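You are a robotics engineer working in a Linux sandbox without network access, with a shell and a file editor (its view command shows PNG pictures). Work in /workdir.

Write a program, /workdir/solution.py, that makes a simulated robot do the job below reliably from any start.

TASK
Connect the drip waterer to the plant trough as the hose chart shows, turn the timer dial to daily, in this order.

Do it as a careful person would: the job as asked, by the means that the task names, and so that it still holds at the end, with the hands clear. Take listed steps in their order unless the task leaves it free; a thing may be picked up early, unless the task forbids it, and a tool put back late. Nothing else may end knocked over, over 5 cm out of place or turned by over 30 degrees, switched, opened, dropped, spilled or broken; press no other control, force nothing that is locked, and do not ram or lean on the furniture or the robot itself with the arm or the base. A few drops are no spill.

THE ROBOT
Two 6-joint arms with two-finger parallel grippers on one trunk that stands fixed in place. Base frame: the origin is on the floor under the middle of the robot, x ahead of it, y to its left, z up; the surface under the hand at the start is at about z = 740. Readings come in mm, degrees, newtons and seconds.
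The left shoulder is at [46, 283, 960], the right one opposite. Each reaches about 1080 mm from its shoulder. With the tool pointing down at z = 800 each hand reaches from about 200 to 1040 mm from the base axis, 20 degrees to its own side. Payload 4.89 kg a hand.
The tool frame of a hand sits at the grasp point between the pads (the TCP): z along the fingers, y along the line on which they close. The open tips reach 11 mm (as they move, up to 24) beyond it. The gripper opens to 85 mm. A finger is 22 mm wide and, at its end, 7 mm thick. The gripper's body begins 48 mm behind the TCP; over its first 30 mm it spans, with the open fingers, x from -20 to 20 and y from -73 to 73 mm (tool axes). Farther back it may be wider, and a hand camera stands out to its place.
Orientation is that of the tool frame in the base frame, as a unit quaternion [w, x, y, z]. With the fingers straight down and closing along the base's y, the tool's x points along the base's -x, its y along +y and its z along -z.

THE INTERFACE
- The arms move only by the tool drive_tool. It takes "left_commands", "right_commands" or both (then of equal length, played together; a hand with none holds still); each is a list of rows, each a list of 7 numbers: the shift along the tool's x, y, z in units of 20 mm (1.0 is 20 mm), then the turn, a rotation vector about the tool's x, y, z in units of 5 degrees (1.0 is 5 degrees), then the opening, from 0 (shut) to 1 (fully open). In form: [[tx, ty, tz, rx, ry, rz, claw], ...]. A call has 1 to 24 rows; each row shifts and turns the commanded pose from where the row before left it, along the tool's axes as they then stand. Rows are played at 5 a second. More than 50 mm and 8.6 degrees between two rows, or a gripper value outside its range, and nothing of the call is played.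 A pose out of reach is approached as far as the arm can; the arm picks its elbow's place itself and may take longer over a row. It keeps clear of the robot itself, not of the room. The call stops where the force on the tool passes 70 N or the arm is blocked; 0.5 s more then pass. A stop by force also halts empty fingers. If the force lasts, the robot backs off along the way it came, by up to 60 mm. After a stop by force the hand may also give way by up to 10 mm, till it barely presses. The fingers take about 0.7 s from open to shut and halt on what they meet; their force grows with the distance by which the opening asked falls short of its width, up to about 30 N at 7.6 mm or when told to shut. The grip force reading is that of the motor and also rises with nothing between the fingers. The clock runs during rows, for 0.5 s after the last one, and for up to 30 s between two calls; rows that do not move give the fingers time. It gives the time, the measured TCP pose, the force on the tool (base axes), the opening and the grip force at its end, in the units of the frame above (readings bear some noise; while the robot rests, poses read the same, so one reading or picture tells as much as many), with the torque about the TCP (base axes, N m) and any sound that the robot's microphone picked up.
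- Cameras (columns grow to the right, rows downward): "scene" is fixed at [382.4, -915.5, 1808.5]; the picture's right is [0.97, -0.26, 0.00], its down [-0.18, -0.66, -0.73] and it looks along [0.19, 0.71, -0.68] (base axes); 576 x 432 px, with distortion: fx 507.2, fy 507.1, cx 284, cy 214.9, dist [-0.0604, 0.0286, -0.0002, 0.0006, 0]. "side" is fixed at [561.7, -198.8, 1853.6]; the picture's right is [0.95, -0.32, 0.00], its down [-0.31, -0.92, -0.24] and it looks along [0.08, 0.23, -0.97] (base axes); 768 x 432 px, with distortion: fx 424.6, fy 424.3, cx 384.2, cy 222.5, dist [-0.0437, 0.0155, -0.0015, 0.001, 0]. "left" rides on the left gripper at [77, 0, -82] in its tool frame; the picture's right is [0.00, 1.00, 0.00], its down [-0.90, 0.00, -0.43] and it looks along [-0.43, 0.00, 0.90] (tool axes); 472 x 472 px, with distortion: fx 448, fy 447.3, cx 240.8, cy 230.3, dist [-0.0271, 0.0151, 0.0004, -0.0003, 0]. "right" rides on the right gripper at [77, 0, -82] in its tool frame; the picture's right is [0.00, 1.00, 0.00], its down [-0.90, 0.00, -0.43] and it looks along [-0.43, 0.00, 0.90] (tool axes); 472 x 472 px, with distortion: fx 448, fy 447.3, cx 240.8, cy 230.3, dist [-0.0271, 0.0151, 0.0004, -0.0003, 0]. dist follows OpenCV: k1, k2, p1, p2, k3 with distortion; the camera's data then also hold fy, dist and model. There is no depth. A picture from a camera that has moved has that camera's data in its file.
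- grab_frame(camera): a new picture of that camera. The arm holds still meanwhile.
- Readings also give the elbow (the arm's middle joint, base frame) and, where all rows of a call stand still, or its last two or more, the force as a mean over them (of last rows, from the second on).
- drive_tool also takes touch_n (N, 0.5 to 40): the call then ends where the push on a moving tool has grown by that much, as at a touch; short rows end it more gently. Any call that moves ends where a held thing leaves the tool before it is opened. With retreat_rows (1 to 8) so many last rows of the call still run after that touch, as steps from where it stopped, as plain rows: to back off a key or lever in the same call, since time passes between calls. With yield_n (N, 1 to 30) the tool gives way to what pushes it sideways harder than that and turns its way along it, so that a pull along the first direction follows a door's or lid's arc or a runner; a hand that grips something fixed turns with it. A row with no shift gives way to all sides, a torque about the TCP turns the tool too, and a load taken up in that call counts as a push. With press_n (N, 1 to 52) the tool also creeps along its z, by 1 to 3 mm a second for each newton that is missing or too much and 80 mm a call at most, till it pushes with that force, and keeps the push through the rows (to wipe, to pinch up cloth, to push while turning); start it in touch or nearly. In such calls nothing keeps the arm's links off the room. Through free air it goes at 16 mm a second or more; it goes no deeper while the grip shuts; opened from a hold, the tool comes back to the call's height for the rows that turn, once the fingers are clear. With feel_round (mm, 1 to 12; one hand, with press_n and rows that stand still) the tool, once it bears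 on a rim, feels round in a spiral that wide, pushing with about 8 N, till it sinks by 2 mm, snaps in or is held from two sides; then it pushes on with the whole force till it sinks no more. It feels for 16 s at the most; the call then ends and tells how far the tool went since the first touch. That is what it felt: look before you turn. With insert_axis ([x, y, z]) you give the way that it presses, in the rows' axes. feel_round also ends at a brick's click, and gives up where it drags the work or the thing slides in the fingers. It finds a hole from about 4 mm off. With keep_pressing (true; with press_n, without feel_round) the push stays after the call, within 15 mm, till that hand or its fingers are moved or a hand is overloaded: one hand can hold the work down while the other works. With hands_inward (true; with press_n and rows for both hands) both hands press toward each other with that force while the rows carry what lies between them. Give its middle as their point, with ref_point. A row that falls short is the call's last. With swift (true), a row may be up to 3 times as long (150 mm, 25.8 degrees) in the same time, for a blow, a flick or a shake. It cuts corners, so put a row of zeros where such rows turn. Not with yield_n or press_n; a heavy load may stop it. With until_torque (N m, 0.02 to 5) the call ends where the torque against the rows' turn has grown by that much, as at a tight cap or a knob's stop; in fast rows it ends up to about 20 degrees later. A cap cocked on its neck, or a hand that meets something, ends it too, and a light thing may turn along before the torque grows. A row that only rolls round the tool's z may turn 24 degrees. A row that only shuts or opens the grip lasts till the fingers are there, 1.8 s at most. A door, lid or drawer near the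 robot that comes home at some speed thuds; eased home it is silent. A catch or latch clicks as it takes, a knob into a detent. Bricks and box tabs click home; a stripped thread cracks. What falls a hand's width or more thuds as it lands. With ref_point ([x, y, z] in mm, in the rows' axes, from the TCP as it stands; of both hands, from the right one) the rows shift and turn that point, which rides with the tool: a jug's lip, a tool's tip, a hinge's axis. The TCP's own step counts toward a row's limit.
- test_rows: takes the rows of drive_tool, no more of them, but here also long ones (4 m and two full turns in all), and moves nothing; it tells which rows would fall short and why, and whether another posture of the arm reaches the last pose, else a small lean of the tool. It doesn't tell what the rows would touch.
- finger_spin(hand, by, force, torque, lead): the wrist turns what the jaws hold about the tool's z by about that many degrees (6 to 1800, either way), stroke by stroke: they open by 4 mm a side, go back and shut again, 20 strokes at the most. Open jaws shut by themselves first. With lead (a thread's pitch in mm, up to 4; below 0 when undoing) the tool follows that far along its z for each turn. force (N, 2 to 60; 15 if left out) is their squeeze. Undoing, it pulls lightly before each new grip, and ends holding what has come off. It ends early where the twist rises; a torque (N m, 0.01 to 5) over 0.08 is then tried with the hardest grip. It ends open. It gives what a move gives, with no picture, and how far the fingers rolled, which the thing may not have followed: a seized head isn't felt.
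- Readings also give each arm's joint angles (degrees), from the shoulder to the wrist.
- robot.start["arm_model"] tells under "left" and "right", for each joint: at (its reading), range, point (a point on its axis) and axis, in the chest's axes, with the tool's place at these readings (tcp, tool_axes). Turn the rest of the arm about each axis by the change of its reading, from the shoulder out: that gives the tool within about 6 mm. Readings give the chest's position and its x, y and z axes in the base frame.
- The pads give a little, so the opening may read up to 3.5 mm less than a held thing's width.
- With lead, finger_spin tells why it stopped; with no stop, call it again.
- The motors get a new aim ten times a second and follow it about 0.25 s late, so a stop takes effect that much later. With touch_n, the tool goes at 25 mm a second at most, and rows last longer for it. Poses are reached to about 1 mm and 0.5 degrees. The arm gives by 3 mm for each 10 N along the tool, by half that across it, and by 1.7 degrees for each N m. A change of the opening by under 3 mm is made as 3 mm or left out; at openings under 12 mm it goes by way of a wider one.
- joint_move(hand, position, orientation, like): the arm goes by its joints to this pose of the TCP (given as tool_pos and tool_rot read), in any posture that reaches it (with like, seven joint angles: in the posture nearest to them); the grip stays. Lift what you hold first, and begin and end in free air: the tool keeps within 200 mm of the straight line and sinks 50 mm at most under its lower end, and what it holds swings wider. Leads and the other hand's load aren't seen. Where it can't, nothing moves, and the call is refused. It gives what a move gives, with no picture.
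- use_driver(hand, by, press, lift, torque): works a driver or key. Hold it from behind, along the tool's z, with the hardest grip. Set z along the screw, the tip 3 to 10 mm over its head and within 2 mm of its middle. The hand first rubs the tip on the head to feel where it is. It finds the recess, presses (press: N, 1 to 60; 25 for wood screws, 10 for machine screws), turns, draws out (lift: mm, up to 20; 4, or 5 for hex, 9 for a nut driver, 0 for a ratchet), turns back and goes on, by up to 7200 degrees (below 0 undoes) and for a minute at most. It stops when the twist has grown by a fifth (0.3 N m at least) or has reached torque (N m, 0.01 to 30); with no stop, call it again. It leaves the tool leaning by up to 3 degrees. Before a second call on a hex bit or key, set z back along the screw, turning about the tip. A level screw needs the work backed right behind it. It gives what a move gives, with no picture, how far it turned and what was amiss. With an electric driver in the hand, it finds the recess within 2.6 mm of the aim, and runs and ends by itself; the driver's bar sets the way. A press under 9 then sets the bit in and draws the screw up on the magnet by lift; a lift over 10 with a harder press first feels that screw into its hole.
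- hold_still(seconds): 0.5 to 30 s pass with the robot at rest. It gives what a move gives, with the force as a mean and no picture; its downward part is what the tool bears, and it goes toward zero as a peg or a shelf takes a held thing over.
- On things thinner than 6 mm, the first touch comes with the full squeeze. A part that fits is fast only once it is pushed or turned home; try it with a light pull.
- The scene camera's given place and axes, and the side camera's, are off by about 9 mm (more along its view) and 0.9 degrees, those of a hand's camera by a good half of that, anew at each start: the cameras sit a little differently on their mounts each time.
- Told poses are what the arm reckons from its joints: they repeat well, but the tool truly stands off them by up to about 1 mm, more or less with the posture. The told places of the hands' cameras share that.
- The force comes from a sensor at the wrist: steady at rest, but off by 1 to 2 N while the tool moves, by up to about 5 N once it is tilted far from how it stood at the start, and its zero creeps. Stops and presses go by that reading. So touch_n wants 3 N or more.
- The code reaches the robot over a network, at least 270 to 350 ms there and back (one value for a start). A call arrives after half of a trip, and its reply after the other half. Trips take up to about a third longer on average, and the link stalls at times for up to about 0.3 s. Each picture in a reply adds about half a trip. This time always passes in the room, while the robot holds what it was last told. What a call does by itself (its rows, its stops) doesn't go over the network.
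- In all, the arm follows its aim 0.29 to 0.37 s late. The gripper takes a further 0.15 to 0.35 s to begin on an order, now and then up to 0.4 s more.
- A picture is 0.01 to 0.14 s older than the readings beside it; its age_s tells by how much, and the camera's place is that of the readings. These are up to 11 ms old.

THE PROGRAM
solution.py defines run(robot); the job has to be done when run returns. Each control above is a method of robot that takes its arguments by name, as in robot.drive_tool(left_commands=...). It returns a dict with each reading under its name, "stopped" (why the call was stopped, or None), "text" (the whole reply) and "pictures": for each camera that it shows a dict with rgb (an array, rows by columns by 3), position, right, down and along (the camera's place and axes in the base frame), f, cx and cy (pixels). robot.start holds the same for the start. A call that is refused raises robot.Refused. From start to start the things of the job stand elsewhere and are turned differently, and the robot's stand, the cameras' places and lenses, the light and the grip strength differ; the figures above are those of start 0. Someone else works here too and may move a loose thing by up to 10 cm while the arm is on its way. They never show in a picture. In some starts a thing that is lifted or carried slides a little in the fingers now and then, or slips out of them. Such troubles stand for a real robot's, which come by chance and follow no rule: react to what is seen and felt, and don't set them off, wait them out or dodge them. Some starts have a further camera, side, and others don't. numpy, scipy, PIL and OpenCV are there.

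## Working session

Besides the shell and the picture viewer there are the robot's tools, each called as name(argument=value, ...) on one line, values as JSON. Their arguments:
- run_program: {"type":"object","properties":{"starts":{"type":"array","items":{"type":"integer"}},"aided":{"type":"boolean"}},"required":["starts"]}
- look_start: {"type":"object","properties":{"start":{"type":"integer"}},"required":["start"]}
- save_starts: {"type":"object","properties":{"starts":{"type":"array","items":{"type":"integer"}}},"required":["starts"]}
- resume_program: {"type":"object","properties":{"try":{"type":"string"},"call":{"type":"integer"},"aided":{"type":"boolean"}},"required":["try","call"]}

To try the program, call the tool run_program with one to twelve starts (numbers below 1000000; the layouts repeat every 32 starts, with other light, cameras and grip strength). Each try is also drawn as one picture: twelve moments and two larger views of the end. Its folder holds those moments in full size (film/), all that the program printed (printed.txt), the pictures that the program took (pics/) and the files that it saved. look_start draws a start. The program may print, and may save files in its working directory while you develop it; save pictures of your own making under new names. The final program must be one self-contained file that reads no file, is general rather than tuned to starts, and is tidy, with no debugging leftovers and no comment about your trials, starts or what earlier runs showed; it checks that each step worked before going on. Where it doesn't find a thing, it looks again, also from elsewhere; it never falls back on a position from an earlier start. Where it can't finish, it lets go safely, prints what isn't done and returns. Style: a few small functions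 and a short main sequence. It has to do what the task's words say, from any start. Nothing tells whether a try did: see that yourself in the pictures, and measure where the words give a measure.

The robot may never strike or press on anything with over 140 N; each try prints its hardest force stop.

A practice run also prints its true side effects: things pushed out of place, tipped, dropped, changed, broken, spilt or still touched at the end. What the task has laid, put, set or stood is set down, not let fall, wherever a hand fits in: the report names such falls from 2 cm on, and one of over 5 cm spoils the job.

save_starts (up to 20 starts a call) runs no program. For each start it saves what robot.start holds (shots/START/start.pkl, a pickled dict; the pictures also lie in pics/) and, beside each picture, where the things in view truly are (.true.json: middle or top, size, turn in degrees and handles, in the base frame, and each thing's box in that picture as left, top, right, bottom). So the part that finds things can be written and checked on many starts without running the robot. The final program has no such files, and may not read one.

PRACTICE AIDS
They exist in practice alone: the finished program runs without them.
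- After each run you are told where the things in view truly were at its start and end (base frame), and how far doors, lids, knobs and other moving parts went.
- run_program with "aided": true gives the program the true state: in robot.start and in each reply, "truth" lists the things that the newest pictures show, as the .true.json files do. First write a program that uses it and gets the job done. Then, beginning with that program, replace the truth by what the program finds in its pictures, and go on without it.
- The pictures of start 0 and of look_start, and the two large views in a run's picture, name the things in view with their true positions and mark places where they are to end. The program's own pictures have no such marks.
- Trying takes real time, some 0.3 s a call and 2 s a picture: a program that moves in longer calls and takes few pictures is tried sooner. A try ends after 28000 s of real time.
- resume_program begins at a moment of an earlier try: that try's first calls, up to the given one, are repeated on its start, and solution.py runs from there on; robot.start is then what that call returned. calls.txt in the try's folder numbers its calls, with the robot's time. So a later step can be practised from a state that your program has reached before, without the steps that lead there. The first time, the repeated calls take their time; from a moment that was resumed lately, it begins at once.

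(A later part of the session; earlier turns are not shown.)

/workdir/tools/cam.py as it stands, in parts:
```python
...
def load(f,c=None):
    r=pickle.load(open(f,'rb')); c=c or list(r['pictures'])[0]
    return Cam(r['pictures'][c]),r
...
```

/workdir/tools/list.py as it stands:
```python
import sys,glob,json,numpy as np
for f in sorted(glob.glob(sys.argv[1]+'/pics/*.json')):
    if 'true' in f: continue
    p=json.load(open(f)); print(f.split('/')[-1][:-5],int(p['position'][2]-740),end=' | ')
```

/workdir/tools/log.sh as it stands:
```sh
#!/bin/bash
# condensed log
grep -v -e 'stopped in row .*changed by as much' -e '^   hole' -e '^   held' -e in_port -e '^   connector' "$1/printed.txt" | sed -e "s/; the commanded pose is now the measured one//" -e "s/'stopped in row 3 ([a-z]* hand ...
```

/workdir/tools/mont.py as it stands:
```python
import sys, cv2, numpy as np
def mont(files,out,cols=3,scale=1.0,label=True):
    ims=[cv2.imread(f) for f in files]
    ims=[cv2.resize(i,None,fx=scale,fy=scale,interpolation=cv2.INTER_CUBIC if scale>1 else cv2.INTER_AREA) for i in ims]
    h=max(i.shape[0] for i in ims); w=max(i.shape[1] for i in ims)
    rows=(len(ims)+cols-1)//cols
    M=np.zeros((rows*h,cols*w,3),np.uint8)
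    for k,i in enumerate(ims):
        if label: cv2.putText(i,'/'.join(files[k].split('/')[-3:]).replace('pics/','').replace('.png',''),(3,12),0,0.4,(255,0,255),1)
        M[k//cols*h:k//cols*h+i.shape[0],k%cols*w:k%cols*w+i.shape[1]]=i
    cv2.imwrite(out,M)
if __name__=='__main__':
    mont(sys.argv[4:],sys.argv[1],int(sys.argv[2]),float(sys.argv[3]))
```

```bash
cd /workdir && sed -n 900,1045p main.py
```

```text
def pick_hose(hand, way, colour, devices):
    view, mask, others = look_closely(hand, way.grasp, colour, devices, way.opening)
    points = hose_points(view, mask)
    if len(points) < 100:
        raise Trouble(f"the {colour} hose is not where it was seen")
    place = hose_at(points, way.grasp)
    seen = np.r_[place[:2], way.grasp[2:]]
    print('   close hose', (seen - way.grasp).round(1), wrap(place[2] + way.skew - seen[3], 0, 180).round(), finger_room(seen, others, way.opening + FINGERS).round(1), clearance(seen, devices).round(1))  #D
    if (np.hypot(*(seen - way.grasp)[:2]) > 15 or abs(wrap(place[2] + way.skew - seen[3], 0, 180)) > 25
            or not way.is_free(seen, others, devices, 0)):
        raise Trouble(f"the {colour} hose does not lie free where it was seen")
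    if not way.high:
        return pinch(hand, seen, 2 * HOSE_RADIUS)
    hand.move(shifted(seen, up=22), stride=15.0)
    got = hand.sink(shifted(seen, up=7))
    print('   high: got to', round(got - BENCH, 1))  #D
    return close_on(hand, 2 * RADIUS)


def free_end(hands, hoses, colour, device, devices):
    """Takes a hose at or near its end and lays that end where it can be grasped for plugging."""
    points, end, others = hoses[colour].points, hoses[colour].end, other_hoses(hoses, colour)
    for other in devices:
        if colour in other.clicked:
            points = points[np.hypot(*(points - other.port(colour))[:, :2].T) > 160]
    if len(points) < 100:
        raise Trouble(f"the {colour} hose was not found")
    heading = bench_heading(devices)
    alone = end is not None and device.tries[colour] % 2 == 1 and all(
        hose.end is None or hose.end is end or np.hypot(*(hose.end - end)[:2]) > 36 for hose in hoses.values())
    if end is None:
        outward = heading + 90 * device.outward
        end = hose_at(points, points[np.argmax(points @ axes_of(outward)[:, 0])])
        end[2] = wrap(end[2], outward, 180.0)
    ways = (way for way in ways_to_take(points, end, heading, alone) if way.is_free(way.grasp, others, devices, 3))
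    for way in itertools.islice(ways, 12):
        laid = best_shift(hands, way, end, others, device, devices)
        path = laid is not None and low_path(way.grasp, laid, devices)
        for hand in hands_for(hands, way.grasp):
            if not path or hand.strain(way.grasp) > 420:
                continue
            clear_for(hand, hands, way.grasp)
            if hand.reaches(*hand.way_to(shifted(way.grasp, up=-5)), *path, laid, shifted(laid, up=150)):
                print('   SHIFT', colour, hand.side, way, laid.round(), 'end', end.round())  #D
                pick_hose(hand, way, colour, devices)
                carry(hand, laid, devices)
                return set_down(hand)
    raise Trouble(f"the {colour} hose can't be taken anywhere")


# ---------------------------------------------------------------- the job

def urgency(end, device):
    """Low for a loose end that lies close before the ports, where plugged hoses would come to lie over it."""
    if end is None:
        return 300.0
    local = device.local(np.r_[end[:2], BENCH])[:2]
    half = max(PORTS[name] for name in device.ports.values()) + 40
    return max(box_distance(local, [(-150, 0), (-half, half)]), 0) - local[0] / 3


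def connect_next(hands, hoses, device, devices):
    """Plugs in one loose end, or else lays one where it can be grasped."""
    waiting = sorted(set(CHART) - device.clicked, key=lambda c: urgency(hoses[c].end, device) + 30 * device.tries[c])
    for colour in waiting:
        if hoses[colour].in_port:
            return push_home(*draw_out(hands, colour, device, devices), colour, device)
    for colour in waiting:
        plan = plan_plug(hands, hoses, colour, device, devices)
        if plan:
            device.tries[colour] += 1
            return plug(*plan, colour, device, devices)
        if urgency(hoses[colour].end, device) < 55 and device.tries[colour] < 3:
            break
    device.tries[waiting[0]] += 1
    return free_end(hands, hoses, waiting[0], device, devices)


def connect(hands, device, devices):
    """Plugs the three hoses into one device, looking afresh before each step and after the last."""
    for _ in range(24):
        try:
            print('SURVEY', device.name, device.clicked, max(h.reading['clock'] for h in hands))  #D
            hoses = survey(hands, device, devices)
            if len(device.clicked) == len(CHART):
                return
            connect_next(hands, hoses, device, devices)
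        except Trouble as trouble:
            print(f"Trying again: {trouble}.")
            for hand in hands:
                put_back(hand, devices)
    raise Trouble(f"not all hoses are in the {device.name}")


def look_at_dial(hands, waterer):
    view = look_down(hands, waterer.world(DIAL + [-45, -20, 0]), waterer.place[2], -15.0, 400.0)
    if view is None or not locate_device(view, waterer):
        raise Trouble("the waterer's top is not in sight")
    return dial_setting(view, waterer)


def set_dial(hands, waterer, wanted=90.0):
    """Turns the dial by its bar till its mark points to DAILY, a quarter turn clockwise from OFF."""
    for _ in range(4):
        top, setting = look_at_dial(hands, waterer)
        if abs(setting - wanted) < 6:
            return
        for hand, turn in itertools.product(hands_for(hands, top), (90, -90)):
            grasp = np.r_[top - 11 * UP, waterer.place[2] + turn - setting, 0]
            turned = grasp - [0, 0, 0, wanted - setting, 0]
            clear_for(hand, hands, top)
            if hand.reaches(*hand.way_to(grasp), turned):
                break
        else:
            raise Trouble("the dial is out of reach")
        hand.opening = NARROW + 5
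        hand.move(*hand.way_to(shifted(grasp, up=20)))
        hand.move(grasp, stride=4.0, touch_n=6)
        width = hand.grip(0.0)
        print('   dial width', width, hand['wrist_force'])  #D
        if width > 5:
            hand.move(turned, swing=5.0)
        print('   turned', hand['wrist_force'], hand['ft_torque'])  #D
        hand.grip(NARROW + 5)
        set_down(hand)
    raise Trouble("the dial is not at DAILY")


def run(robot):
    np.set_printoptions(precision=2, suppress=True, linewidth=200)  #D
    hands = [Hand(robot, "left"), Hand(robot, "right")]
    devices = waterer, trough = make_devices()
    try:
        find_devices(robot, hands, devices)
        for hand in hands:
            calibrate(hand, hands, max(devices, key=lambda device: device.place[1] * hand.base[1]), devices)
        for device in (waterer, trough, waterer):
            connect(hands, device, devices)
        set_dial(hands, waterer)
        print("Done: the three hoses are connected and the timer is at daily.")
    except Trouble as trouble:
        print(f"Not done: {trouble}.")
    for hand in hands:
        put_back(hand, devices)
```

resume_program(try="007_start17", call=76)

```text
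start 17: the program ran to its end; ended at 280 s after 55 calls; force stops 0; side effects: none; picture: runs/011_start17/film.png
truly, at the start (base frame, mm): yellow hose middle [801.0, 2.0, 744.0]; yellow connector middle [595.0, 204.0, 747.0], turned 39.0 degrees; yellow connector middle [1007.0, -200.0, 747.0], turned 39.0 degrees; red hose middle [551.0, -32.0, 744.0]; red connector middle [345.0, 169.0, 747.0], turned 41.0 degrees; red connector middle [757.0, -234.0, 747.0], turned 39.0 degrees; blue hose middle [696.0, 18.0, 744.0]; blue connector middle [509.0, 238.0, 747.0], turned 34.0 degrees; blue connector middle [884.0, -201.0, 747.0], turned 31.0 degrees; timer dial middle [664.0, 243.0, 879.0], turned to 0.0 degrees (shut 0.0, open 180.0)
truly, at the end (base frame, mm): yellow hose middle [665.0, -2.0, 753.0]; yellow connector middle [600.0, 228.0, 778.0], turned -171.0 degrees; yellow connector middle [892.0, -155.0, 747.0], turned 70.0 degrees; red hose middle [551.0, -32.0, 744.0]; red connector middle [345.0, 169.0, 747.0], turned 41.0 degrees; red connector middle [757.0, -234.0, 747.0], turned 39.0 degrees; blue hose middle [729.0, -69.0, 749.0]; blue connector middle [693.0, 146.0, 778.0], turned -129.0 degrees; blue connector middle [948.0, -229.0, 747.0], turned 57.0 degrees; timer dial middle [664.0, 243.0, 879.0], turned to 0.0 degrees (shut 0.0, open 180.0); drip waterer middle [691.0, 237.0, 805.0], turned -41.0 degrees
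truly, parts that move: timer dial turns from 0 (shut) to 180 (open) degrees: 0 at the start, 0 to 0 on the way, 0 at the end
   locate waterer [652.2 195.7  48.5  -2. ] moved [-0.9  0.8 -0.1] 1.0 372
   in_port yellow True 0.0
   in_port red True 0.0
   in_port blue True 0.0
   connector [533.9 130.4 127. ] 1.0 0.97
   connector [343.8 168.7 136.8] 1.0 0.88
   connector [474.9 201.6 138.6] 1.0 0.98
   SHIFT yellow left Way(grasp=array([533.91, 130.39, 740.  , 127.03,   0.  ]), along=0, skew=0, opening=22.0, high=True) [513. 106. 740. 127.   0.] end [534. 130. 127.]
   close hose [-0.  -0.5  0.   0.   0. ] -1.0 -9.9 57.7
   high: got to 7.2
   held width 14.7
   locate waterer [652.3 195.3  48.7  -1.8] moved [ 0.1 -0.4  0.2] 1.0 371
   in_port yellow True 0.0
   in_port red True 0.0
   in_port blue True 0.0
   connector [509.2 106.4 135.1] 1.0 0.96
   connector [343.9 168.7 136.6] 1.0 0.92
   connector [474.9 201.5 138.9] 1.0 0.98
   plan blue left [477. 200. 743. 139.  15.] room 63.7 gap 43.3
   connector [475.7 200.6 139.3] 0.98 0.93
   close look [ 0.8 -0.9  0.   0.4  0. ] room 63.7
   pinch: touched -0.0
   held width 14.7
   held blue expected [2.9 0.  3.8 0. ] seat [ 2.7  0.3  3.9 -2.5] 0.66
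   hole HIGH 0.98 0.25 [-1.2  0.4]
   held blue expected [2.5 0.3 4.  0. ] seat [2.  0.2 3.9 0.8] 0.7
   hole HIGH 0.96 0.28 [0. 0.]
   PUSH blue waterer 0 19 tilt 16.9 went 16.1 snap [16.1 -0.9  0.3] [-1.2 -1.7  0.1]
   locate waterer [652.5 195.7  48.9  -1.7] moved [-0.6  1.1  0.2] 1.0 367
   in_port yellow True 0.0
   in_port red True 0.0
   in_port blue True 0.91
   connector [509.3 105.4 138.1] 1.0 0.98
   connector [343.9 169.  136.8] 1.0 0.93
   plan yellow left [511. 104. 743. 138.  15.] room 50.2 gap 82.5
   connector [510.3 103.9 138.7] 1.0 0.96
   close look [ 1.  -1.5  0.   0.6  0. ] room 50.9
   pinch: touched -0.2
   held width 14.7
   held yellow expected [2.6 0.  3.2 0. ] seat [ 2.1  0.4  3.2 -2.8] 0.64
   hole LOW 0.99 0.23 [-1.6  0. ]
   held yellow expected [1.9 0.4 3.3 0. ] seat [1.6 0.4 3.4 1.1] 0.66
   hole LOW 0.96 0.28 [0. 0.]
   PUSH yellow waterer 0 19 tilt 16.6 went 15.6 snap [15.6 -0.7  0.7] [-0.6 -0.4  0.2]
   locate waterer [652.5 196.3  48.5  -1.7] moved [-1.3  1.5 -0.5] 1.0 355
   in_port yellow True 0.93
   in_port red True 0.0
   in_port blue True 0.9
   connector [344.  168.8 137.1] 1.0 0.87
```

```bash
cd /workdir && cp main.py solution.py && cp main.py tools/main_v2.py
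```

```text
(no output)
```

run_program(starts=[31,13,8,20])

```text
start 31: the program ran to its end; ended at 55 s after 36 calls; force stops 0; side effects: none; picture: runs/012_start31/film.png
truly, at the start (base frame, mm): yellow hose middle [567.0, 158.0, 745.0]; yellow connector middle [335.0, 327.0, 747.0], turned 50.0 degrees; yellow connector middle [823.0, 37.0, 748.0], turned 177.0 degrees; red hose middle [618.0, -47.0, 744.0]; red connector middle [385.0, 122.0, 747.0], turned 50.0 degrees; red connector middle [853.0, -215.0, 747.0], turned 47.0 degrees; blue hose middle [644.0, 82.0, 746.0]; blue connector middle [402.0, 239.0, 747.0], turned -123.0 degrees; blue connector middle [870.0, -94.0, 747.0], turned -116.0 degrees; timer dial middle [558.0, 282.0, 879.0], turned to 0.0 degrees (shut 0.0, open 180.0); drip waterer middle [585.0, 277.0, 805.0], turned -39.0 degrees
truly, at the end (base frame, mm): yellow hose middle [567.0, 158.0, 745.0]; yellow connector middle [335.0, 327.0, 747.0], turned 50.0 degrees; yellow connector middle [823.0, 37.0, 748.0], turned 177.0 degrees; red hose middle [618.0, -47.0, 744.0]; red connector middle [385.0, 122.0, 747.0], turned 50.0 degrees; red connector middle [853.0, -215.0, 747.0], turned 47.0 degrees; blue hose middle [644.0, 82.0, 746.0]; blue connector middle [402.0, 239.0, 747.0], turned -123.0 degrees; blue connector middle [870.0, -94.0, 747.0], turned -116.0 degrees; timer dial middle [558.0, 282.0, 879.0], turned to 0.0 degrees (shut 0.0, open 180.0); plant trough middle [831.0, 130.0, 815.0], turned -44.0 degrees; drip waterer middle [585.0, 277.0, 805.0], turned -39.0 degrees; hose chart middle [883.0, 379.0, 873.0], turned -46.0 degrees
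truly, parts that move: timer dial turns from 0 (shut) to 180 (open) degrees: 0 at the start, 0 to 0 on the way, 0 at the end
   locate waterer [545.1 236.9  50.8  -8. ] moved [-5.4 13.5 -3.9] 1.0 487
   locate trough [812.5  77.7  45.5   0. ] moved [13.6 29.9 -9.2] 1.0 196
   hole LOW 0.95 0.26 [-1.6 -2.8]
   hole MID 0.95 0.27 [-0.8 -2.8]
   hole HIGH 0.95 0.25 [ 0.  -2.8]
   hole LOW 0.96 0.26 [-0.8 -4.8]
   hole MID 0.96 0.23 [-0.4 -4.8]
   hole HIGH 0.97 0.18 [ 0.4 -4.8]
   hole LOW 0.96 0.2 [-1.6  2.4]
   hole MID 0.96 0.23 [1.2 2.4]
   hole HIGH 0.95 0.24 [3.6 2.4]
   hole LOW 0.98 0.24 [-2.  -3.2]
   hole MID 0.98 0.2 [-0.4 -2.8]
   hole HIGH 0.66 0.21 [ 1.2 -2.8]
CALIB left [ -6.11   1.73  -7.39   0.04  -0.17   0.13 550.15 234.2   51.04] was [545.1 236.9  50.8] 11 rms 0.07
   hole IVY 0.4 0.98 [-4.8  6. ]
   hole FERN 0.61 0.96 [-12.8 -13.2]
   hole MOSS 0.71 0.96 [-10.4   9.6]
   hole IVY 0.55 0.96 [-10.8 -13.6]
   hole FERN 0.45 0.99 [8.4 8.8]
   hole MOSS 0.37 0.97 [14.  13.2]
   hole IVY 0.63 0.34 [14.  -3.2]
   hole FERN 0.36 0.98 [  2.8 -14. ]
   hole MOSS 0.38 0.97 [ 6.8 13.2]
   hole IVY 0.34 0.99 [ -6.4 -14. ]
   hole FERN 0.45 0.44 [-14.   11.6]
   hole MOSS 0.33 0.97 [-14.  -12.8]
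Not done: the ports of the trough were not seen.

start 13: the program ran to its end; ended at 826 s after 354 calls; force stops 0; side effects: none; picture: runs/012_start13/film.png
truly, at the start (base frame, mm): yellow hose middle [456.0, -602.0, 746.0]; yellow connector middle [405.0, -320.0, 747.0], turned -5.0 degrees; yellow connector middle [505.0, -884.0, 747.0], turned -171.0 degrees; red hose middle [357.0, -441.0, 744.0]; red connector middle [381.0, -153.0, 747.0], turned -9.0 degrees; red connector middle [334.0, -728.0, 747.0], turned -12.0 degrees; blue hose middle [476.0, -521.0, 745.0]; blue connector middle [446.0, -234.0, 747.0], turned -167.0 degrees; blue connector middle [521.0, -805.0, 748.0], turned 33.0 degrees; timer dial middle [561.0, -339.0, 879.0], turned to 0.0 degrees (shut 0.0, open 180.0); drip waterer middle [572.0, -364.0, 805.0], turned -95.0 degrees
truly, at the end (base frame, mm): yellow hose middle [420.0, -516.0, 757.0]; yellow connector middle [511.0, -297.0, 778.0], turned -179.0 degrees; yellow connector middle [517.0, -739.0, 778.0], turned 44.0 degrees; red hose middle [378.0, -444.0, 758.0]; red connector middle [505.0, -358.0, 778.0], turned -171.0 degrees; red connector middle [537.0, -551.0, 778.0], turned 43.0 degrees; blue hose middle [374.0, -535.0, 756.0]; blue connector middle [500.0, -420.0, 778.0], turned 155.0 degrees; blue connector middle [527.0, -645.0, 778.0], turned -54.0 degrees; timer dial middle [561.0, -339.0, 879.0], turned to 89.4 degrees (shut 0.0, open 180.0); drip waterer middle [572.0, -364.0, 805.0], turned -95.0 degrees; plant trough middle [593.0, -652.0, 815.0], turned -96.0 degrees; hose chart middle [831.0, -622.0, 873.0], turned -91.0 degrees
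truly, parts that move: timer dial turns from 0 (shut) to 180 (open) degrees: 0 at the start, 0 to 89.4 on the way, 89.4 at the end; kit box lid flap turns from 90 (shut) to 0 (open) degrees: 0 at the start, 0 to 0 on the way, 0 at the end; kit box left lid wing turns from 90 (shut) to 0 (open) degrees: 0 at the start, 0 to 0 on the way, 0 at the end; kit box lid turns from 90 (shut) to 0 (open) degrees: 0 at the start, 0 to 0 on the way, 0 at the end; kit box right lid wing turns from 90 (shut) to 0 (open) degrees: 0 at the start, 0 to 0 on the way, 0 at the end
ld red expected [2.5 0.  2.9 0. ] seat [3.7 0.6 3.7 9.6] 0.46
   hole FERN 0.98 0.23 [-0.8  0.8]
Trying again: the red connector has slid too far in the fingers.
SURVEY trough {'yellow', 'blue'} 692.2
   locate trough [ 535.3 -644.4   -5.3   -0.2] moved [-0.6  0.8 -0. ] 1.0 278
   in_port yellow True 0.94
   in_port red True 0.0
   in_port blue True 0.86
   connector [ 342.  -763.5  -63.7] 1.0 0.93
   plan red right [ 341. -761.  743.  -64.   15.] room 82.1 gap 78.0
   connector [ 341.6 -762.7  -63.3] 0.99 0.94
   close look [-0.4  0.7  0.   0.4  0. ] room 100.0
   pinch: touched -0.5
   held width 14.8
   held red expected [2.4 0.  3.9 0. ] seat [ 3.6  0.4  5.  11.4] 0.46
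   hole FERN 0.98 0.23 [-1.2  0. ]
Trying again: the red connector has slid too far in the fingers.
SURVEY trough {'yellow', 'blue'} 745.4
   locate trough [ 535.1 -644.3   -5.3   -0.2] moved [-0.4  1.2  0. ] 1.0 277
   in_port yellow True 0.93
   in_port red True 0.0
   in_port blue True 0.86
   connector [ 341.6 -763.9  -63.5] 1.0 0.94
   plan red right [ 341. -762.  743.  -64.   15.] room 82.5 gap 78.2
   connector [ 341.3 -763.1  -63.1] 0.97 0.93
   close look [-0.3  0.8  0.   0.4  0. ] room 100.0
   pinch: touched -0.2
   held width 14.8
   held red expected [2.1 0.  3.2 0. ] seat [ 2.9  0.4  3.7 -0.6] 0.5
   hole FERN 0.99 0.22 [-1.2  0.4]
   held red expected [2.9 0.4 3.8 0. ] seat [ 2.4  0.4  3.9 -0.5] 0.49
   hole FERN 0.98 0.26 [0. 0.]
   PUSH red trough 0 19 tilt 15.9 went 17.6 snap [17.6  1.1 -0.3] [-0.9  0.3 -0.5]
SURVEY trough {'yellow', 'red', 'blue'} 790.4
   locate trough [ 536.2 -642.8   -6.    -0. ] moved [ 0.3  2.7 -0.7] 1.0 255
   in_port yellow True 0.94
   in_port red False 0.87
   in_port blue True 0.84
SURVEY waterer {'yellow', 'red', 'blue'} 793.6
   locate waterer [ 513.4 -356.4   -5.3   -0.9] moved [-0.4 -0.2 -0. ] 1.0 286
   in_port yellow True 0.88
   in_port red True 0.89
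   in_port blue True 0.89
   locate waterer [ 515.4 -356.9   -5.2   -1.5] moved [ 2.1 -0.4  0.1] 1.0 827
   dial [10.64 -0.63  0.  ] (15.646380424499512, 3.3987913131713867) -0.48242457324676025
   dial width 12.0 [ 5.   0.6 -0.1]
       816.2 right [ 560.9 -338.3  877.9   -4.6    0.2] [ 7.7 -2.6 -0.3] ['heard: click']
   turned [ 7.7 -2.6 -0.3] [ 0.1  -0.12  0.04]
   locate waterer [ 515.3 -356.9   -5.1   -1.5] moved [-0.2 -0.1  0. ] 1.0 828
   dial [11.72 -0.48  0.  ] (3.356637954711914, 14.924081802368164) 89.58798474036462
Done: the three hoses are connected and the timer is at daily.

start 8: the program ran to its end; ended at 31 s after 18 calls; force stops 0; side effects: none; picture: runs/012_start8/film.png
truly, at the start (base frame, mm): yellow hose middle [476.0, -296.0, 744.0]; yellow connector middle [516.0, -12.0, 747.0], turned -13.0 degrees; yellow connector middle [440.0, -582.0, 747.0], turned -10.0 degrees; red hose middle [345.0, -351.0, 744.0]; red connector middle [336.0, -63.0, 747.0], turned -3.0 degrees; red connector middle [354.0, -639.0, 747.0], turned -5.0 degrees; blue hose middle [495.0, -448.0, 746.0]; blue connector middle [442.0, -164.0, 748.0], turned 104.0 degrees; blue connector middle [527.0, -734.0, 747.0], turned -126.0 degrees; timer dial middle [611.0, -192.0, 879.0], turned to 0.0 degrees (shut 0.0, open 180.0)
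truly, at the end (base frame, mm): yellow hose middle [476.0, -296.0, 744.0]; yellow connector middle [516.0, -12.0, 747.0], turned -13.0 degrees; yellow connector middle [440.0, -582.0, 747.0], turned -10.0 degrees; red hose middle [345.0, -351.0, 744.0]; red connector middle [336.0, -63.0, 747.0], turned -3.0 degrees; red connector middle [354.0, -639.0, 747.0], turned -5.0 degrees; blue hose middle [495.0, -448.0, 746.0]; blue connector middle [442.0, -164.0, 748.0], turned 104.0 degrees; blue connector middle [527.0, -734.0, 747.0], turned -126.0 degrees; timer dial middle [611.0, -192.0, 879.0], turned to 0.0 degrees (shut 0.0, open 180.0); drip waterer middle [634.0, -206.0, 805.0], turned -61.0 degrees; plant trough middle [575.0, -500.0, 815.0], turned -86.0 degrees; hose chart middle [846.0, -400.0, 873.0], turned -90.0 degrees
truly, parts that move: timer dial turns from 0 (shut) to 180 (open) degrees: 0 at the start, 0 to 0 on the way, 0 at the end
   locate waterer [ 583.9 -230.1   29.    -4.5] moved [ -5.2 -42.8  39.7] 1.0 479
   locate trough [ 517.4 -501.7    4.4   -0. ] moved [-15.3 -17.1  15.1] 0.94 249
   hole LOW 0.96 0.22 [-6.   9.2]
   hole MID 0.97 0.24 [-4.8  9.2]
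   hole HIGH 0.97 0.26 [-3.6  9.6]
   hole LOW 0.97 0.26 [-5.2  8.4]
   hole MID 0.97 0.22 [-4.  8.]
   hole HIGH 0.98 0.24 [-2.4  8. ]
   test left [ 504. -229.  915.   -1.   15.] left hand would fall short: row 1 (row 1: joint 3 at its end (1 is at the shoulder); short by 7.0 mm and 0.0 degrees; another posture of the arm reaches the las
CALIB left [   0.36   -4.42   -0.18   -0.29   -0.2     0.    584.27 -233.5    29.08] was [ 583.9 -230.1   29. ] 6 rms 0.065
       28.5 left [ 542.9 -297.7  917.8   59.2   14.9] [ 0.   0.4 -0.1] ['left hand out of reach, approached as far as the arm can: row 1 (row 1: joint 3 at its end (1 is at the shoulder); short by 7.0 mm and 0.0 degrees)']
Not done: the left hand fell short.

start 20: the program crashed; ended at 44 s after 32 calls; force stops 0; side effects: none; picture: runs/012_start20/film.png
truly, at the start (base frame, mm): yellow hose middle [566.0, 69.0, 744.0]; yellow connector middle [373.0, 284.0, 747.0], turned 36.0 degrees; yellow connector middle [759.0, -146.0, 747.0], turned 35.0 degrees; red hose middle [521.0, 0.0, 744.0]; red connector middle [334.0, 219.0, 747.0], turned 36.0 degrees; red connector middle [709.0, -219.0, 747.0], turned 34.0 degrees; blue hose middle [692.0, 104.0, 744.0]; blue connector middle [484.0, 304.0, 747.0], turned 40.0 degrees; blue connector middle [900.0, -95.0, 747.0], turned 37.0 degrees; timer dial middle [603.0, 317.0, 879.0], turned to 0.0 degrees (shut 0.0, open 180.0)
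truly, at the end (base frame, mm): yellow hose middle [566.0, 69.0, 744.0]; yellow connector middle [373.0, 284.0, 747.0], turned 36.0 degrees; yellow connector middle [759.0, -146.0, 747.0], turned 35.0 degrees; red hose middle [521.0, 0.0, 744.0]; red connector middle [334.0, 219.0, 747.0], turned 36.0 degrees; red connector middle [709.0, -219.0, 747.0], turned 34.0 degrees; blue hose middle [692.0, 104.0, 744.0]; blue connector middle [484.0, 304.0, 747.0], turned 40.0 degrees; blue connector middle [900.0, -95.0, 747.0], turned 37.0 degrees; timer dial middle [603.0, 317.0, 879.0], turned to 0.0 degrees (shut 0.0, open 180.0); plant trough middle [835.0, 122.0, 815.0], turned -46.0 degrees; drip waterer middle [630.0, 314.0, 805.0], turned -35.0 degrees; hose chart middle [882.0, 375.0, 873.0], turned -48.0 degrees
truly, parts that move: timer dial turns from 0 (shut) to 180 (open) degrees: 0 at the start, 0 to 0 on the way, 0 at the end
534
   locate trough [791.9  78.4  44.9  -0.5] moved [-4.2 16.9 -0.3] 1.0 287
   hole LOW 0.97 0.2 [-1.6 -2.4]
   hole MID 0.97 0.15 [-1.6 -2. ]
   hole HIGH 0.97 0.2 [-1.6 -2. ]
   hole LOW 0.98 0.23 [-5.6  1.6]
   hole MID 0.97 0.19 [-4.4  2. ]
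   hole HIGH 0.98 0.19 [-3.2  2. ]
   hole LOW 0.99 0.2 [ 0.  -3.2]
   hole MID 0.98 0.17 [ 0.  -3.2]
   hole HIGH 0.98 0.22 [-0.4 -3.2]
   hole LOW 0.99 0.16 [-1.6 -1.6]
   hole MID 0.98 0.23 [-0.8 -1.2]
   hole HIGH 0.99 0.21 [-0.4 -1.2]
CALIB left [  2.66   2.03  -0.26   0.33  -0.16  -0.37 596.64 268.56  54.59] was [596.1 264.5  54.9] 12 rms 0.13
   hole IVY 0.98 0.21 [-4.4 -8.8]
   hole FERN 0.98 0.22 [ 2.4 -7.2]
   hole MOSS 0.98 0.19 [-0.8 -8. ]
   hole IVY 0.99 0.2 [-5.6 -5.2]
   hole FERN 0.98 0.23 [-0.8 -4.4]
   hole MOSS 0.99 0.22 [-2.8 -4.8]
   hole IVY 0.99 0.22 [ -4. -10.]
   hole FERN 0.99 0.22 [ 6.  -7.6]
   hole MOSS 0.99 0.19 [ 1.6 -8.8]
   hole IVY 0.47 0.41 [ 2.8 -3.6]
solution.py:312: RuntimeWarning: invalid value encountered in scalar divide
  print('   hole', device.ports[colour], round(float(match.max()), 2), round(float(dark / light), 2), span[[column + half, row + half]].round(1))  #D
   hole FERN 0.92 nan [14.  10.4]
solution.py:317: RuntimeWarning: invalid value encountered in divide
  return view.project((points * weight[..., None]).sum((0, 1)) / weight.sum())
   hole MOSS 0.99 0.19 [ 0.8 -4. ]
Traceback (most recent call last):
  File "solution.py", line 1037, in run
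    calibrate(hand, hands, max(devices, key=lambda device: device.place[1] * hand.base[1]), devices)
    ~~~~~~~~~^^^^^^^^^^^^^^^^^^^^^^^^^^^^^^^^^^^^^^^^^^^^^^^^^^^^^^^^^^^^^^^^^^^^^^^^^^^^^^^^^^^^^^^
  File "solution.py", line 606, in calibrate
    fit = least_squares(residuals, np.r_[np.zeros(6), device.place], loss="soft_l1", f_scale=2.0)
ValueError: Residuals are not finite in the initial point.
```

```bash
cd /workdir && tools/log.sh runs/012_start13 170 | head -150
```

```text
   locate waterer [ 507.7 -358.3   -5.7   -1. ] moved [ 1.8  5.6 -6.3] 1.0 449
   locate trough [ 531.8 -649.2   -4.2   -0.2] moved [22.8  9.9 -4.8] 1.0 298
   test left [ 378. -345. 1000.   -6.    5.] left hand would fall short: row 2, 3 (row 2: the arm would meet the other arm; short by 96.0 mm and 2.0 degrees; no clear pos
CALIB left [  -3.04   -3.86    9.14   -0.06    0.01   -0.13  515.6  -358.47   -5.17] was [ 507.7 -358.3   -5.7] 6 rms 0.065
CALIB right [   1.54    6.08    4.5     0.14   -0.02    0.47  539.19 -647.13   -3.71] was [ 531.8 -649.2   -4.2] 10 rms 0.175
SURVEY waterer set() 52.2
   locate waterer [ 514.5 -355.8   -5.3   -2. ] moved [-1.1  2.7 -0.1] 1.0 355
   plan yellow right [ 403. -321.  743.   97.   15.] room 17.1 gap 38.6
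   close look [ 0.4 -1.2  0.   0.5  0. ] room 18.0
   pinch: touched -0.1
   PUSH yellow waterer 0 19 tilt 17.0 went 15.4 snap [15.4 -0.7 -0.6] [-3.  -2.1  1. ]
SURVEY waterer {'yellow'} 92.7
   locate waterer [ 513.8 -356.3   -5.3   -1.4] moved [-1.4  1.1 -0.1] 1.0 310
   plan blue right [ 448. -199.  743.   93.   15.] room 45.1 gap 22.0
   close look [ 0.5 -0.7  0.   0.   0. ] room 48.4
   pinch: touched -0.4
   PUSH blue waterer 0 19 tilt 16.6 went 16.1 snap [16.1 -0.4 -0.7] [-1.5 -0.5  0.3]
SURVEY waterer {'yellow', 'blue'} 136.2
   locate waterer [ 513.9 -356.4   -5.3   -1.3] moved [-1.  1.  0.] 1.0 300
   plan red right [ 378. -155.  743.   86.   15.] room 100.0 gap 83.0
   close look [ 0.5 -0.1  0.  -0.4  0. ] room 100.0
   pinch: touched -0.5
   PUSH red waterer 0 19 tilt 17.6 went 15.7 snap [15.7  0.2 -0.7] [-1.6 -0.7 -2.7]
SURVEY waterer {'yellow', 'red', 'blue'} 177.8
   locate waterer [ 513.8 -356.2   -5.2   -1.4] moved [-1.   1.1  0.1] 1.0 303
SURVEY trough set() 180.9
   locate trough [ 539.  -645.7   -3.8   -0. ] moved [-0.2  1.4 -0.1] 1.0 301
   plan yellow right [ 477. -779.  743.  -73.   15.] room -6.4 gap -7.8
   SHIFT yellow right Way(grasp=array([ 443.83, -688.04,  740.  ,  -79.45,    0.  ]), along=100, skew=0, opening=np.float64(16.4), high=False) [ 364. -695.  740.  -79.   
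   close hose [-0.7  0.4  0.   0.   0. ] -3.0 7.6 20.0
   pinch: touched 0.0
SURVEY trough set() 215.1
   locate trough [ 539.  -645.7   -3.8   -0.3] moved [0. 0. 0.] 1.0 316
   plan red right [ 358. -770.  743.  -64.   15.] room -11.0 gap 116.4
   plan yellow right [ 389. -782.  743.  -81.   15.] room -11.5 gap 72.9
   plan blue right [ 397. -840.  743.  -67.   15.] room 27.4 gap 69.9
   close look [-0.4  0.2  0.   1.   0. ] room 24.6
   pinch: touched -0.5
Trying again: the MOSS port is not where it was seen.
SURVEY trough set() 268.2
   locate trough [ 539.1 -646.1   -3.8   -0.1] moved [-0.8  1.  -0. ] 0.99 316
   plan yellow right [ 389. -782.  743.  -82.   15.] room -10.3 gap 72.8
   plan red right [ 345. -761.  743.  -65.   15.] room -9.5 gap 128.9
   plan blue right [ 397. -840.  743.  -65.   15.] room 27.0 gap 71.3
   close look [-0.3 -0.3  0.   0.9  0. ] room 24.0
   pinch: touched -0.5
Trying again: the MOSS port is not where it was seen.
SURVEY trough set() 320.8
   locate trough [ 538.7 -646.1   -3.8   -0.2] moved [-1.2  1.   0. ] 1.0 313
   plan yellow right [ 389. -782.  743.  -82.   15.] room -9.3 gap 72.5
   plan red right [ 342. -760.  743.  -65.   15.] room -10.6 gap 130.9
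   plan blue right [ 397. -841.  743.  -64.   15.] room 27.1 gap 72.5
   close look [-0.3  0.1  0.   0.6  0. ] room 24.3
   pinch: touched -0.5
   PUSH blue trough 0 19 tilt 18.9 went 10.2 None [10.2 -1.5 -1.1] [-3.4 -2.8 -0.7]
   PUSH blue trough 3 19 tilt 22.1 went 9.3 None [ 9.3 -1.3 -1.9] [-2.7 -2.8 -1.5]
   PUSH blue trough -3 19 tilt 16.1 went 2.5 None [ 2.5 -0.1  0.5] [-3.  -0.3 -0.5]
   PUSH blue trough 0 22 tilt 19.4 went 1.6 None [1.6 0.1 0.1] [-0.9 -0.3 -0.6]
   PUSH blue trough 5 22 tilt 23.8 went 9.2 None [ 9.2 -0.6 -1.9] [-1.7 -1.4 -1.3]
   PUSH blue trough -5 22 tilt 14.0 went 15.5 snap [15.5 -1.6 -1.3] [-3.3 -1.3 -2. ]
SURVEY trough {'blue'} 401.0
   locate trough [ 537.7 -645.6   -4.    -0.2] moved [-0.7  0.5 -0.2] 0.99 295
   plan yellow right [ 389. -782.  743.  -82.   15.] room 13.0 gap 71.0
   close look [ 0.   0.8  0.  -0.   0. ] room 13.6
   pinch: touched -0.5
   PUSH yellow trough 0 19 tilt 18.1 went 12.0 None [12.  -0.9 -0.4] [ 4.7 -0.1 -1. ]
   PUSH yellow trough 3 19 tilt 20.1 went 9.7 None [ 9.7 -0.6  0. ] [-1.4 -0.9 -1.9]
   PUSH yellow trough -3 19 tilt 15.2 went 14.7 snap [14.7 -1.6  0.4] [-0.8 -3.7 -1.7]
SURVEY trough {'yellow', 'blue'} 457.1
   locate trough [ 535.  -644.3   -5.3   -0.2] moved [ 1.5  0.7 -1.3] 1.0 276
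   plan red right [ 341. -759.  743.  -65.   15.] room 80.4 gap 77.1
   close look [-0.3  0.7  0.   0.6  0. ] room 100.0
   pinch: touched -0.5
   PUSH red trough 0 19 tilt 8.3 went 2.4 None [2.4 0.2 0.2] [-1.4  0.3 -0.4]
Trying again: the red connector has slid too far in the fingers.
SURVEY trough {'yellow', 'blue'} 521.3
   locate trough [ 535.  -644.5   -5.3   -0.1] moved [-1.   1.3  0. ] 1.0 276
   plan red right [ 341. -759.  743.  -65.   15.] room 80.6 gap 77.1
   close look [-0.4  0.7  0.   0.5  0. ] room 100.0
   pinch: touched -0.4
Trying again: the red connector has slid too far in the fingers.
SURVEY trough {'yellow', 'blue'} 580.1
   locate trough [ 535.2 -644.2   -5.3   -0.2] moved [-0.7  1.3 -0. ] 1.0 278
   plan red right [ 341. -760.  743.  -65.   15.] room 81.2 gap 77.2
   close look [-0.6  0.4  0.   0.9  0. ] room 100.0
   pinch: touched -0.3
Trying again: the red connector has slid too far in the fingers.
SURVEY trough {'yellow', 'blue'} 639.0
   locate trough [ 534.7 -644.1   -5.3   -0.1] moved [-1.5  1.5  0. ] 1.0 278
   plan red right [ 341. -761.  743.  -64.   15.] room 81.4 gap 77.4
   close look [-0.3  0.7  0.   0.7  0. ] room 100.0
   pinch: touched -0.6
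Trying again: the red connector has slid too far in the fingers.
SURVEY trough {'yellow', 'blue'} 692.2
   locate trough [ 535.3 -644.4   -5.3   -0.2] moved [-0.6  0.8 -0. ] 1.0 278
   plan red right [ 341. -761.  743.  -64.   15.] room 82.1 gap 78.0
   close look [-0.4  0.7  0.   0.4  0. ] room 100.0
   pinch: touched -0.5
Trying again: the red connector has slid too far in the fingers.
SURVEY trough {'yellow', 'blue'} 745.4
   locate trough [ 535.1 -644.3   -5.3   -0.2] moved [-0.4  1.2  0. ] 1.0 277
   plan red right [ 341. -762.  743.  -64.   15.] room 82.5 gap 78.2
   close look [-0.3  0.8  0.   0.4  0. ] room 100.0
   pinch: touched -0.2
   PUSH red trough 0 19 tilt 15.9 went 17.6 snap [17.6  1.1 -0.3] [-0.9  0.3 -0.5]
SURVEY trough {'yellow', 'red', 'blue'} 790.4
   locate trough [ 536.2 -642.8   -6.    -0. ] moved [ 0.3  2.7 -0.7] 1.0 255
SURVEY waterer {'yellow', 'red', 'blue'} 793.6
   locate waterer [ 513.4 -356.4   -5.3   -0.9] moved [-0.4 -0.2 -0. ] 1.0 286
   locate waterer [ 515.4 -356.9   -5.2   -1.5] moved [ 2.1 -0.4  0.1] 1.0 827
   dial [10.64 -0.63  0.  ] (15.646380424499512, 3.3987913131713867) -0.48242457324676025
   dial width 12.0 [ 5.   0.6 -0.1]
       816.2 right [ 560.9 -338.3  877.9   -4.6    0.2] [ 7.7 -2.6 -0.3] ['heard: click']
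   turned [ 7.7 -2.6 -0.3] [ 0.1  -0.12  0.04]
   locate waterer [ 515.3 -356.9   -5.1   -1.5] moved [-0.2 -0.1  0. ] 1.0 828
   dial [11.72 -0.48  0.  ] (3.356637954711914, 14.924081802368164) 89.58798474036462
Done: the three hoses are connected and the timer is at daily.
```

```bash
cd /workdir && cat runs/012_start8/calls.txt | cut -c1-200 | tail -12; python3 - <<'E'
import pickle,numpy as np
s=pickle.load(open('shots/0/start.pkl','rb'))
am=s['arm_model']['left']
for k,v in am.items(): print(k, v)
E
python3 tools/mont.py view/a.png 3 0.8 $(ls runs/012_start31/pics/*.png | grep -v 000_ | head -2) runs/012_start31/pics/000_side.png runs/012_start8/film/$(ls runs/012_start8/film | tail -1) ; ls runs/012_start31/pics runs/012_start8/film
```

```text
7 13.7 s grab_frame
8 17.4 s drive_tool
9 17.8 s test_rows
10 23.1 s drive_tool
11 23.4 s grab_frame
12 24.0 s test_rows
13 26.2 s drive_tool
14 26.6 s grab_frame
15 27.1 s test_rows
16 28.5 s drive_tool
17 30.0 s drive_tool
18 31.2 s drive_tool
at [6.03, -2.34, 0.0, 78.98, 76.68, 90.0, 6.01]
range [[-170.0, 170.0], [-95.0, 112.0], [0.0, 0.0], [2.0, 164.0], [-66.0, 273.0], [-170.0, 170.0], [-175.0, 175.0]]
point [[60.0, 420.0, 0.0], [45.5, 282.8, 0.0], [45.5, 282.8, 0.0], [42.0, 414.9, 424.6], [421.3, 374.8, 515.2], [408.0, 248.5, 515.2], [507.5, 238.0, 415.3]]
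axis [[0.0, 0.0, -1.0], [0.105, 0.9945, 0.0], [0.0, 0.0, 0.0], [0.105, 0.9945, 0.0], [-0.105, -0.9945, 0.0], [0.9945, -0.105, 0.0007], [-0.0007, 0.0, 1.0]]
slides [False, False, False, False, False, False, False]
tcp [507.6, 238.0, 273.2]
tool_axes [[-1.0, 0.0003, -0.0007], [0.0003, 1.0, 0.0], [0.0007, 0.0, -1.0]]
runs/012_start31/pics:
000_left.json
000_left.png
000_right.json
000_right.png
000_scene.json
000_scene.png
000_side.json
000_side.png
005_left.json
005_left.png
010_right.json
010_right.png
015_left.json
015_left.png
018_left.json
018_left.png
022_left.json
022_left.png
025_left.json
025_left.png
030_right.json
030_right.png
034_right.json
034_right.png
038_right.json
038_right.png
041_right.json
041_right.png

runs/012_start8/film:
00_0s.png
01_0s.png
02_9s.png
03_9s.png
04_17s.png
05_17s.png
06_23s.png
07_23s.png
08_29s.png
09_29s.png
10_31s.png
11_31s.png
```

```bash
cd /workdir && python3 tools/list.py runs/012_start13; echo; grep -n -e held -e hole -e PUSH -e Trying runs/012_start13/printed.txt | sed -n 25,110p | cut -c1-170
```

```text
000_left 531 | 000_right 516 | 000_scene 1201 | 000_side 1177 | 005_right 457 | 008_right 457 | 015_left 254 | 018_left 257 | 022_left 153 | 029_right 357 | 032_right 255 | 036_right 255 | 039_right 150 | 043_right 457 | 047_right 143 | 056_right 131 | 059_right 110 | 068_right 458 | 072_right 143 | 082_right 131 | 084_right 109 | 092_right 458 | 096_right 143 | 105_right 132 | 107_right 109 | 116_right 458 | 119_right 459 | 123_right 164 | 136_right 457 | 139_right 143 | 147_right 132 | 149_right 94 | 158_right 458 | 162_right 144 | 169_right 131 | 171_right 92 | 180_right 458 | 183_right 143 | 190_right 130 | 193_right 102 | 197_right 107 | 202_right 100 | 206_right 113 | 210_right 105 | 215_right 96 | 222_right 458 |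 225_right 457 | 229_right 144 | 235_right 132 | 237_right 111 | 242_right 107 | 246_right 103 | 254_right 459 | 257_right 143 | 265_right 131 | 267_right 113 | 271_right 125 | 281_right 457 | 284_right 143 | 292_right 131 | 294_right 129 | 304_right 458 | 307_right 144 | 315_right 131 | 317_right 112 | 326_right 457 | 330_right 143 | 337_right 131 | 346_right 457 | 349_right 145 | 357_right 130 | 365_right 458 | 368_right 144 | 376_right 131 | 378_right 114 | 385_right 459 | 388_right 457 | 391_right 398 | 402_right 398 | 
42:   held yellow expected [1.2 0.2 4.  0. ] seat [1.  0.4 4.2 0.4] 0.57
43:   hole LOW 0.98 0.25 [0.  0.4]
44:   PUSH yellow waterer 0 19 tilt 17.0 went 15.4 snap [15.4 -0.7 -0.6] [-3.  -2.1  1. ]
56:   held width 14.8
57:   held blue expected [2.8 0.  3.9 0. ] seat [ 2.   0.4  3.8 -2.7] 0.61
58:   hole HIGH 0.98 0.23 [-0.4  0.4]
59:   held blue expected [1.8 0.4 3.9 0. ] seat [1.9 0.1 4.1 0.6] 0.61
60:   hole HIGH 0.98 0.25 [-0.4  0. ]
61:   PUSH blue waterer 0 19 tilt 16.6 went 16.1 snap [16.1 -0.4 -0.7] [-1.5 -0.5  0.3]
72:   held width 14.8
73:   held red expected [2.4 0.  3.9 0. ] seat [ 1.2  0.2  3.7 -3.4] 0.62
74:   hole MID 0.99 0.23 [-0.8  0.4]
75:   held red expected [1.  0.2 3.7 0. ] seat [0.9 0.5 3.8 0.9] 0.59
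76:   hole MID 0.95 0.26 [0.  0.4]
77:   PUSH red waterer 0 19 tilt 17.6 went 15.7 snap [15.7  0.2 -0.7] [-1.6 -0.7 -2.7]
95:   held width 5.2
111:   held width 14.8
112:   held blue expected [2.5 0.  3.9 0. ] seat [  1.1   0.5   3.2 -11.4] 0.47
113:   hole MOSS 0.98 0.26 [-1.2  0.4]
114:   held blue expected [0.4 0.5 3.3 0. ] seat [1.7 0.7 4.  6.8] 0.52
115:   hole MOSS 0.63 0.62 [0.  0.8]
116:Trying again: the MOSS port is not where it was seen.
131:   held width 14.8
132:   held blue expected [1.8 0.  3.9 0. ] seat [  0.6   0.5   3.3 -12.2] 0.53
133:   hole MOSS 0.99 0.26 [-0.8  0.4]
134:   held blue expected [-0.1  0.5  3.4  0. ] seat [0.6 0.6 3.7 7.6] 0.55
135:   hole MOSS 0.57 0.56 [0.  1.2]
136:Trying again: the MOSS port is not where it was seen.
151:   held width 14.8
152:   held blue expected [1.9 0.  3.7 0. ] seat [ 1.4  0.4  3.4 -7.6] 0.52
153:   hole MOSS 0.99 0.25 [-0.8  0.4]
154:   held blue expected [0.9 0.4 3.5 0. ] seat [1.8 0.5 4.  3.7] 0.53
155:   hole MOSS 0.92 0.37 [0.  0.4]
156:   PUSH blue trough 0 19 tilt 18.9 went 10.2 None [10.2 -1.5 -1.1] [-3.4 -2.8 -0.7]
157:   held blue expected [2.  0.5 3.9 0. ] seat [1.9 0.7 3.8 0.4] 0.46
158:   hole MOSS 0.85 0.3 [0. 0.]
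159:   PUSH blue trough 3 19 tilt 22.1 went 9.3 None [ 9.3 -1.3 -1.9] [-2.7 -2.8 -1.5]
160:   held blue expected [1.7 0.7 3.9 3. ] seat [1.4 0.5 3.9 3.7] 0.48
161:   hole MOSS 0.86 0.32 [0.  0.4]
162:   PUSH blue trough -3 19 tilt 16.1 went 2.5 None [ 2.5 -0.1  0.5] [-3.  -0.3 -0.5]
163:   held blue expected [ 1.8  0.5  3.7 -3. ] seat [ 2.5  0.3  3.9 -2.7] 0.48
164:   hole MOSS 0.94 0.32 [-0.4  0.8]
165:   PUSH blue trough 0 22 tilt 19.4 went 1.6 None [1.6 0.1 0.1] [-0.9 -0.3 -0.6]
166:   held blue expected [2.3 0.3 4.  0. ] seat [1.9 0.7 4.  0.9] 0.49
167:   hole MOSS 0.87 0.32 [0. 0.]
168:   PUSH blue trough 5 22 tilt 23.8 went 9.2 None [ 9.2 -0.6 -1.9] [-1.7 -1.4 -1.3]
169:   held blue expected [1.6 0.7 4.1 5. ] seat [1.5 0.7 4.1 5.4] 0.52
170:   hole MOSS 0.92 0.36 [0.4 0. ]
171:   PUSH blue trough -5 22 tilt 14.0 went 15.5 snap [15.5 -1.6 -1.3] [-3.3 -1.3 -2. ]
184:   held width 14.8
185:   held yellow expected [2.3 0.  4.1 0. ] seat [ 1.8  0.3  4.3 -1.3] 0.59
186:   hole IVY 0.99 0.24 [-0.8  0.8]
187:   held yellow expected [1.7 0.3 4.3 0. ] seat [ 1.1  0.8  4.4 -1.5] 0.56
188:   hole IVY 0.97 0.28 [0. 0.]
189:   PUSH yellow trough 0 19 tilt 18.1 went 12.0 None [12.  -0.9 -0.4] [ 4.7 -0.1 -1. ]
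190:   held yellow expected [1.  0.8 4.5 0. ] seat [1.1 0.7 4.7 1.6] 0.55
191:   hole IVY 0.92 0.3 [ 1.2 -2.8]
192:   PUSH yellow trough 3 19 tilt 20.1 went 9.7 None [ 9.7 -0.6  0. ] [-1.4 -0.9 -1.9]
193:   held yellow expected [1.  0.7 4.8 3. ] seat [1.  0.9 5.1 2.3] 0.58
194:   hole IVY 0.92 0.27 [-0.4  0.8]
195:   PUSH yellow trough -3 19 tilt 15.2 went 14.7 snap [14.7 -1.6  0.4] [-0.8 -3.7 -1.7]
206:   held width 14.8
207:   held red expected [2.8 0.  3.9 0. ] seat [ 3.3  0.3  4.3 -0.7] 0.47
208:   hole FERN 0.98 0.22 [-1.2  0.4]
209:   held red expected [3.3 0.3 4.3 0. ] seat [3.4 0.2 5.  7.4] 0.42
210:   hole FERN 0.98 0.27 [0. 0.]
211:   PUSH red trough 0 19 tilt 8.3 went 2.4 None [2.4 0.2 0.2] [-1.4  0.3 -0.4]
212:   held red expected [4.  0.2 4.5 0. ] seat [4.1 0.1 5.1 5.9] 0.48
213:   hole FERN 0.98 0.27 [-0.4  0. ]
214:Trying again: the red connector has slid too far in the fingers.
225:   held width 14.8
226:   held red expected [2.5 0.  4.1 0. ] seat [4.1 0.2 5.  8.9] 0.46
227:   hole FERN 0.99 0.23 [-0.8  0.8]
228:   held red expected [4.8 0.2 4.3 0. ] seat [4.5 0.6 4.9 9.3] 0.42
229:   hole FERN 0.98 0.29 [ 0.  -0.4]
230:Trying again: the red connector has slid too far in the fingers.
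241:   held width 14.8
242:   held red expected [2.3 0.  4.2 0. ] seat [ 3.   0.2  4.5 -1.3] 0.51
243:   hole FERN 0.99 0.22 [-1.2  0.4]
244:   held red expected [2.9 0.2 4.6 0. ] seat [ 3.5  0.6  5.7 13.4] 0.45
245:   hole FERN 0.97 0.27 [0. 0.]
246:Trying again: the red connector has slid too far in the fingers.
257:   held width 14.8
258:   held red expected [2.5 0.  2.9 0. ] seat [3.7 0.6 3.7 9.6] 0.46
259:   hole FERN 0.98 0.23 [-0.8  0.8]
260:Trying again: the red connector has slid too far in the fingers.
```

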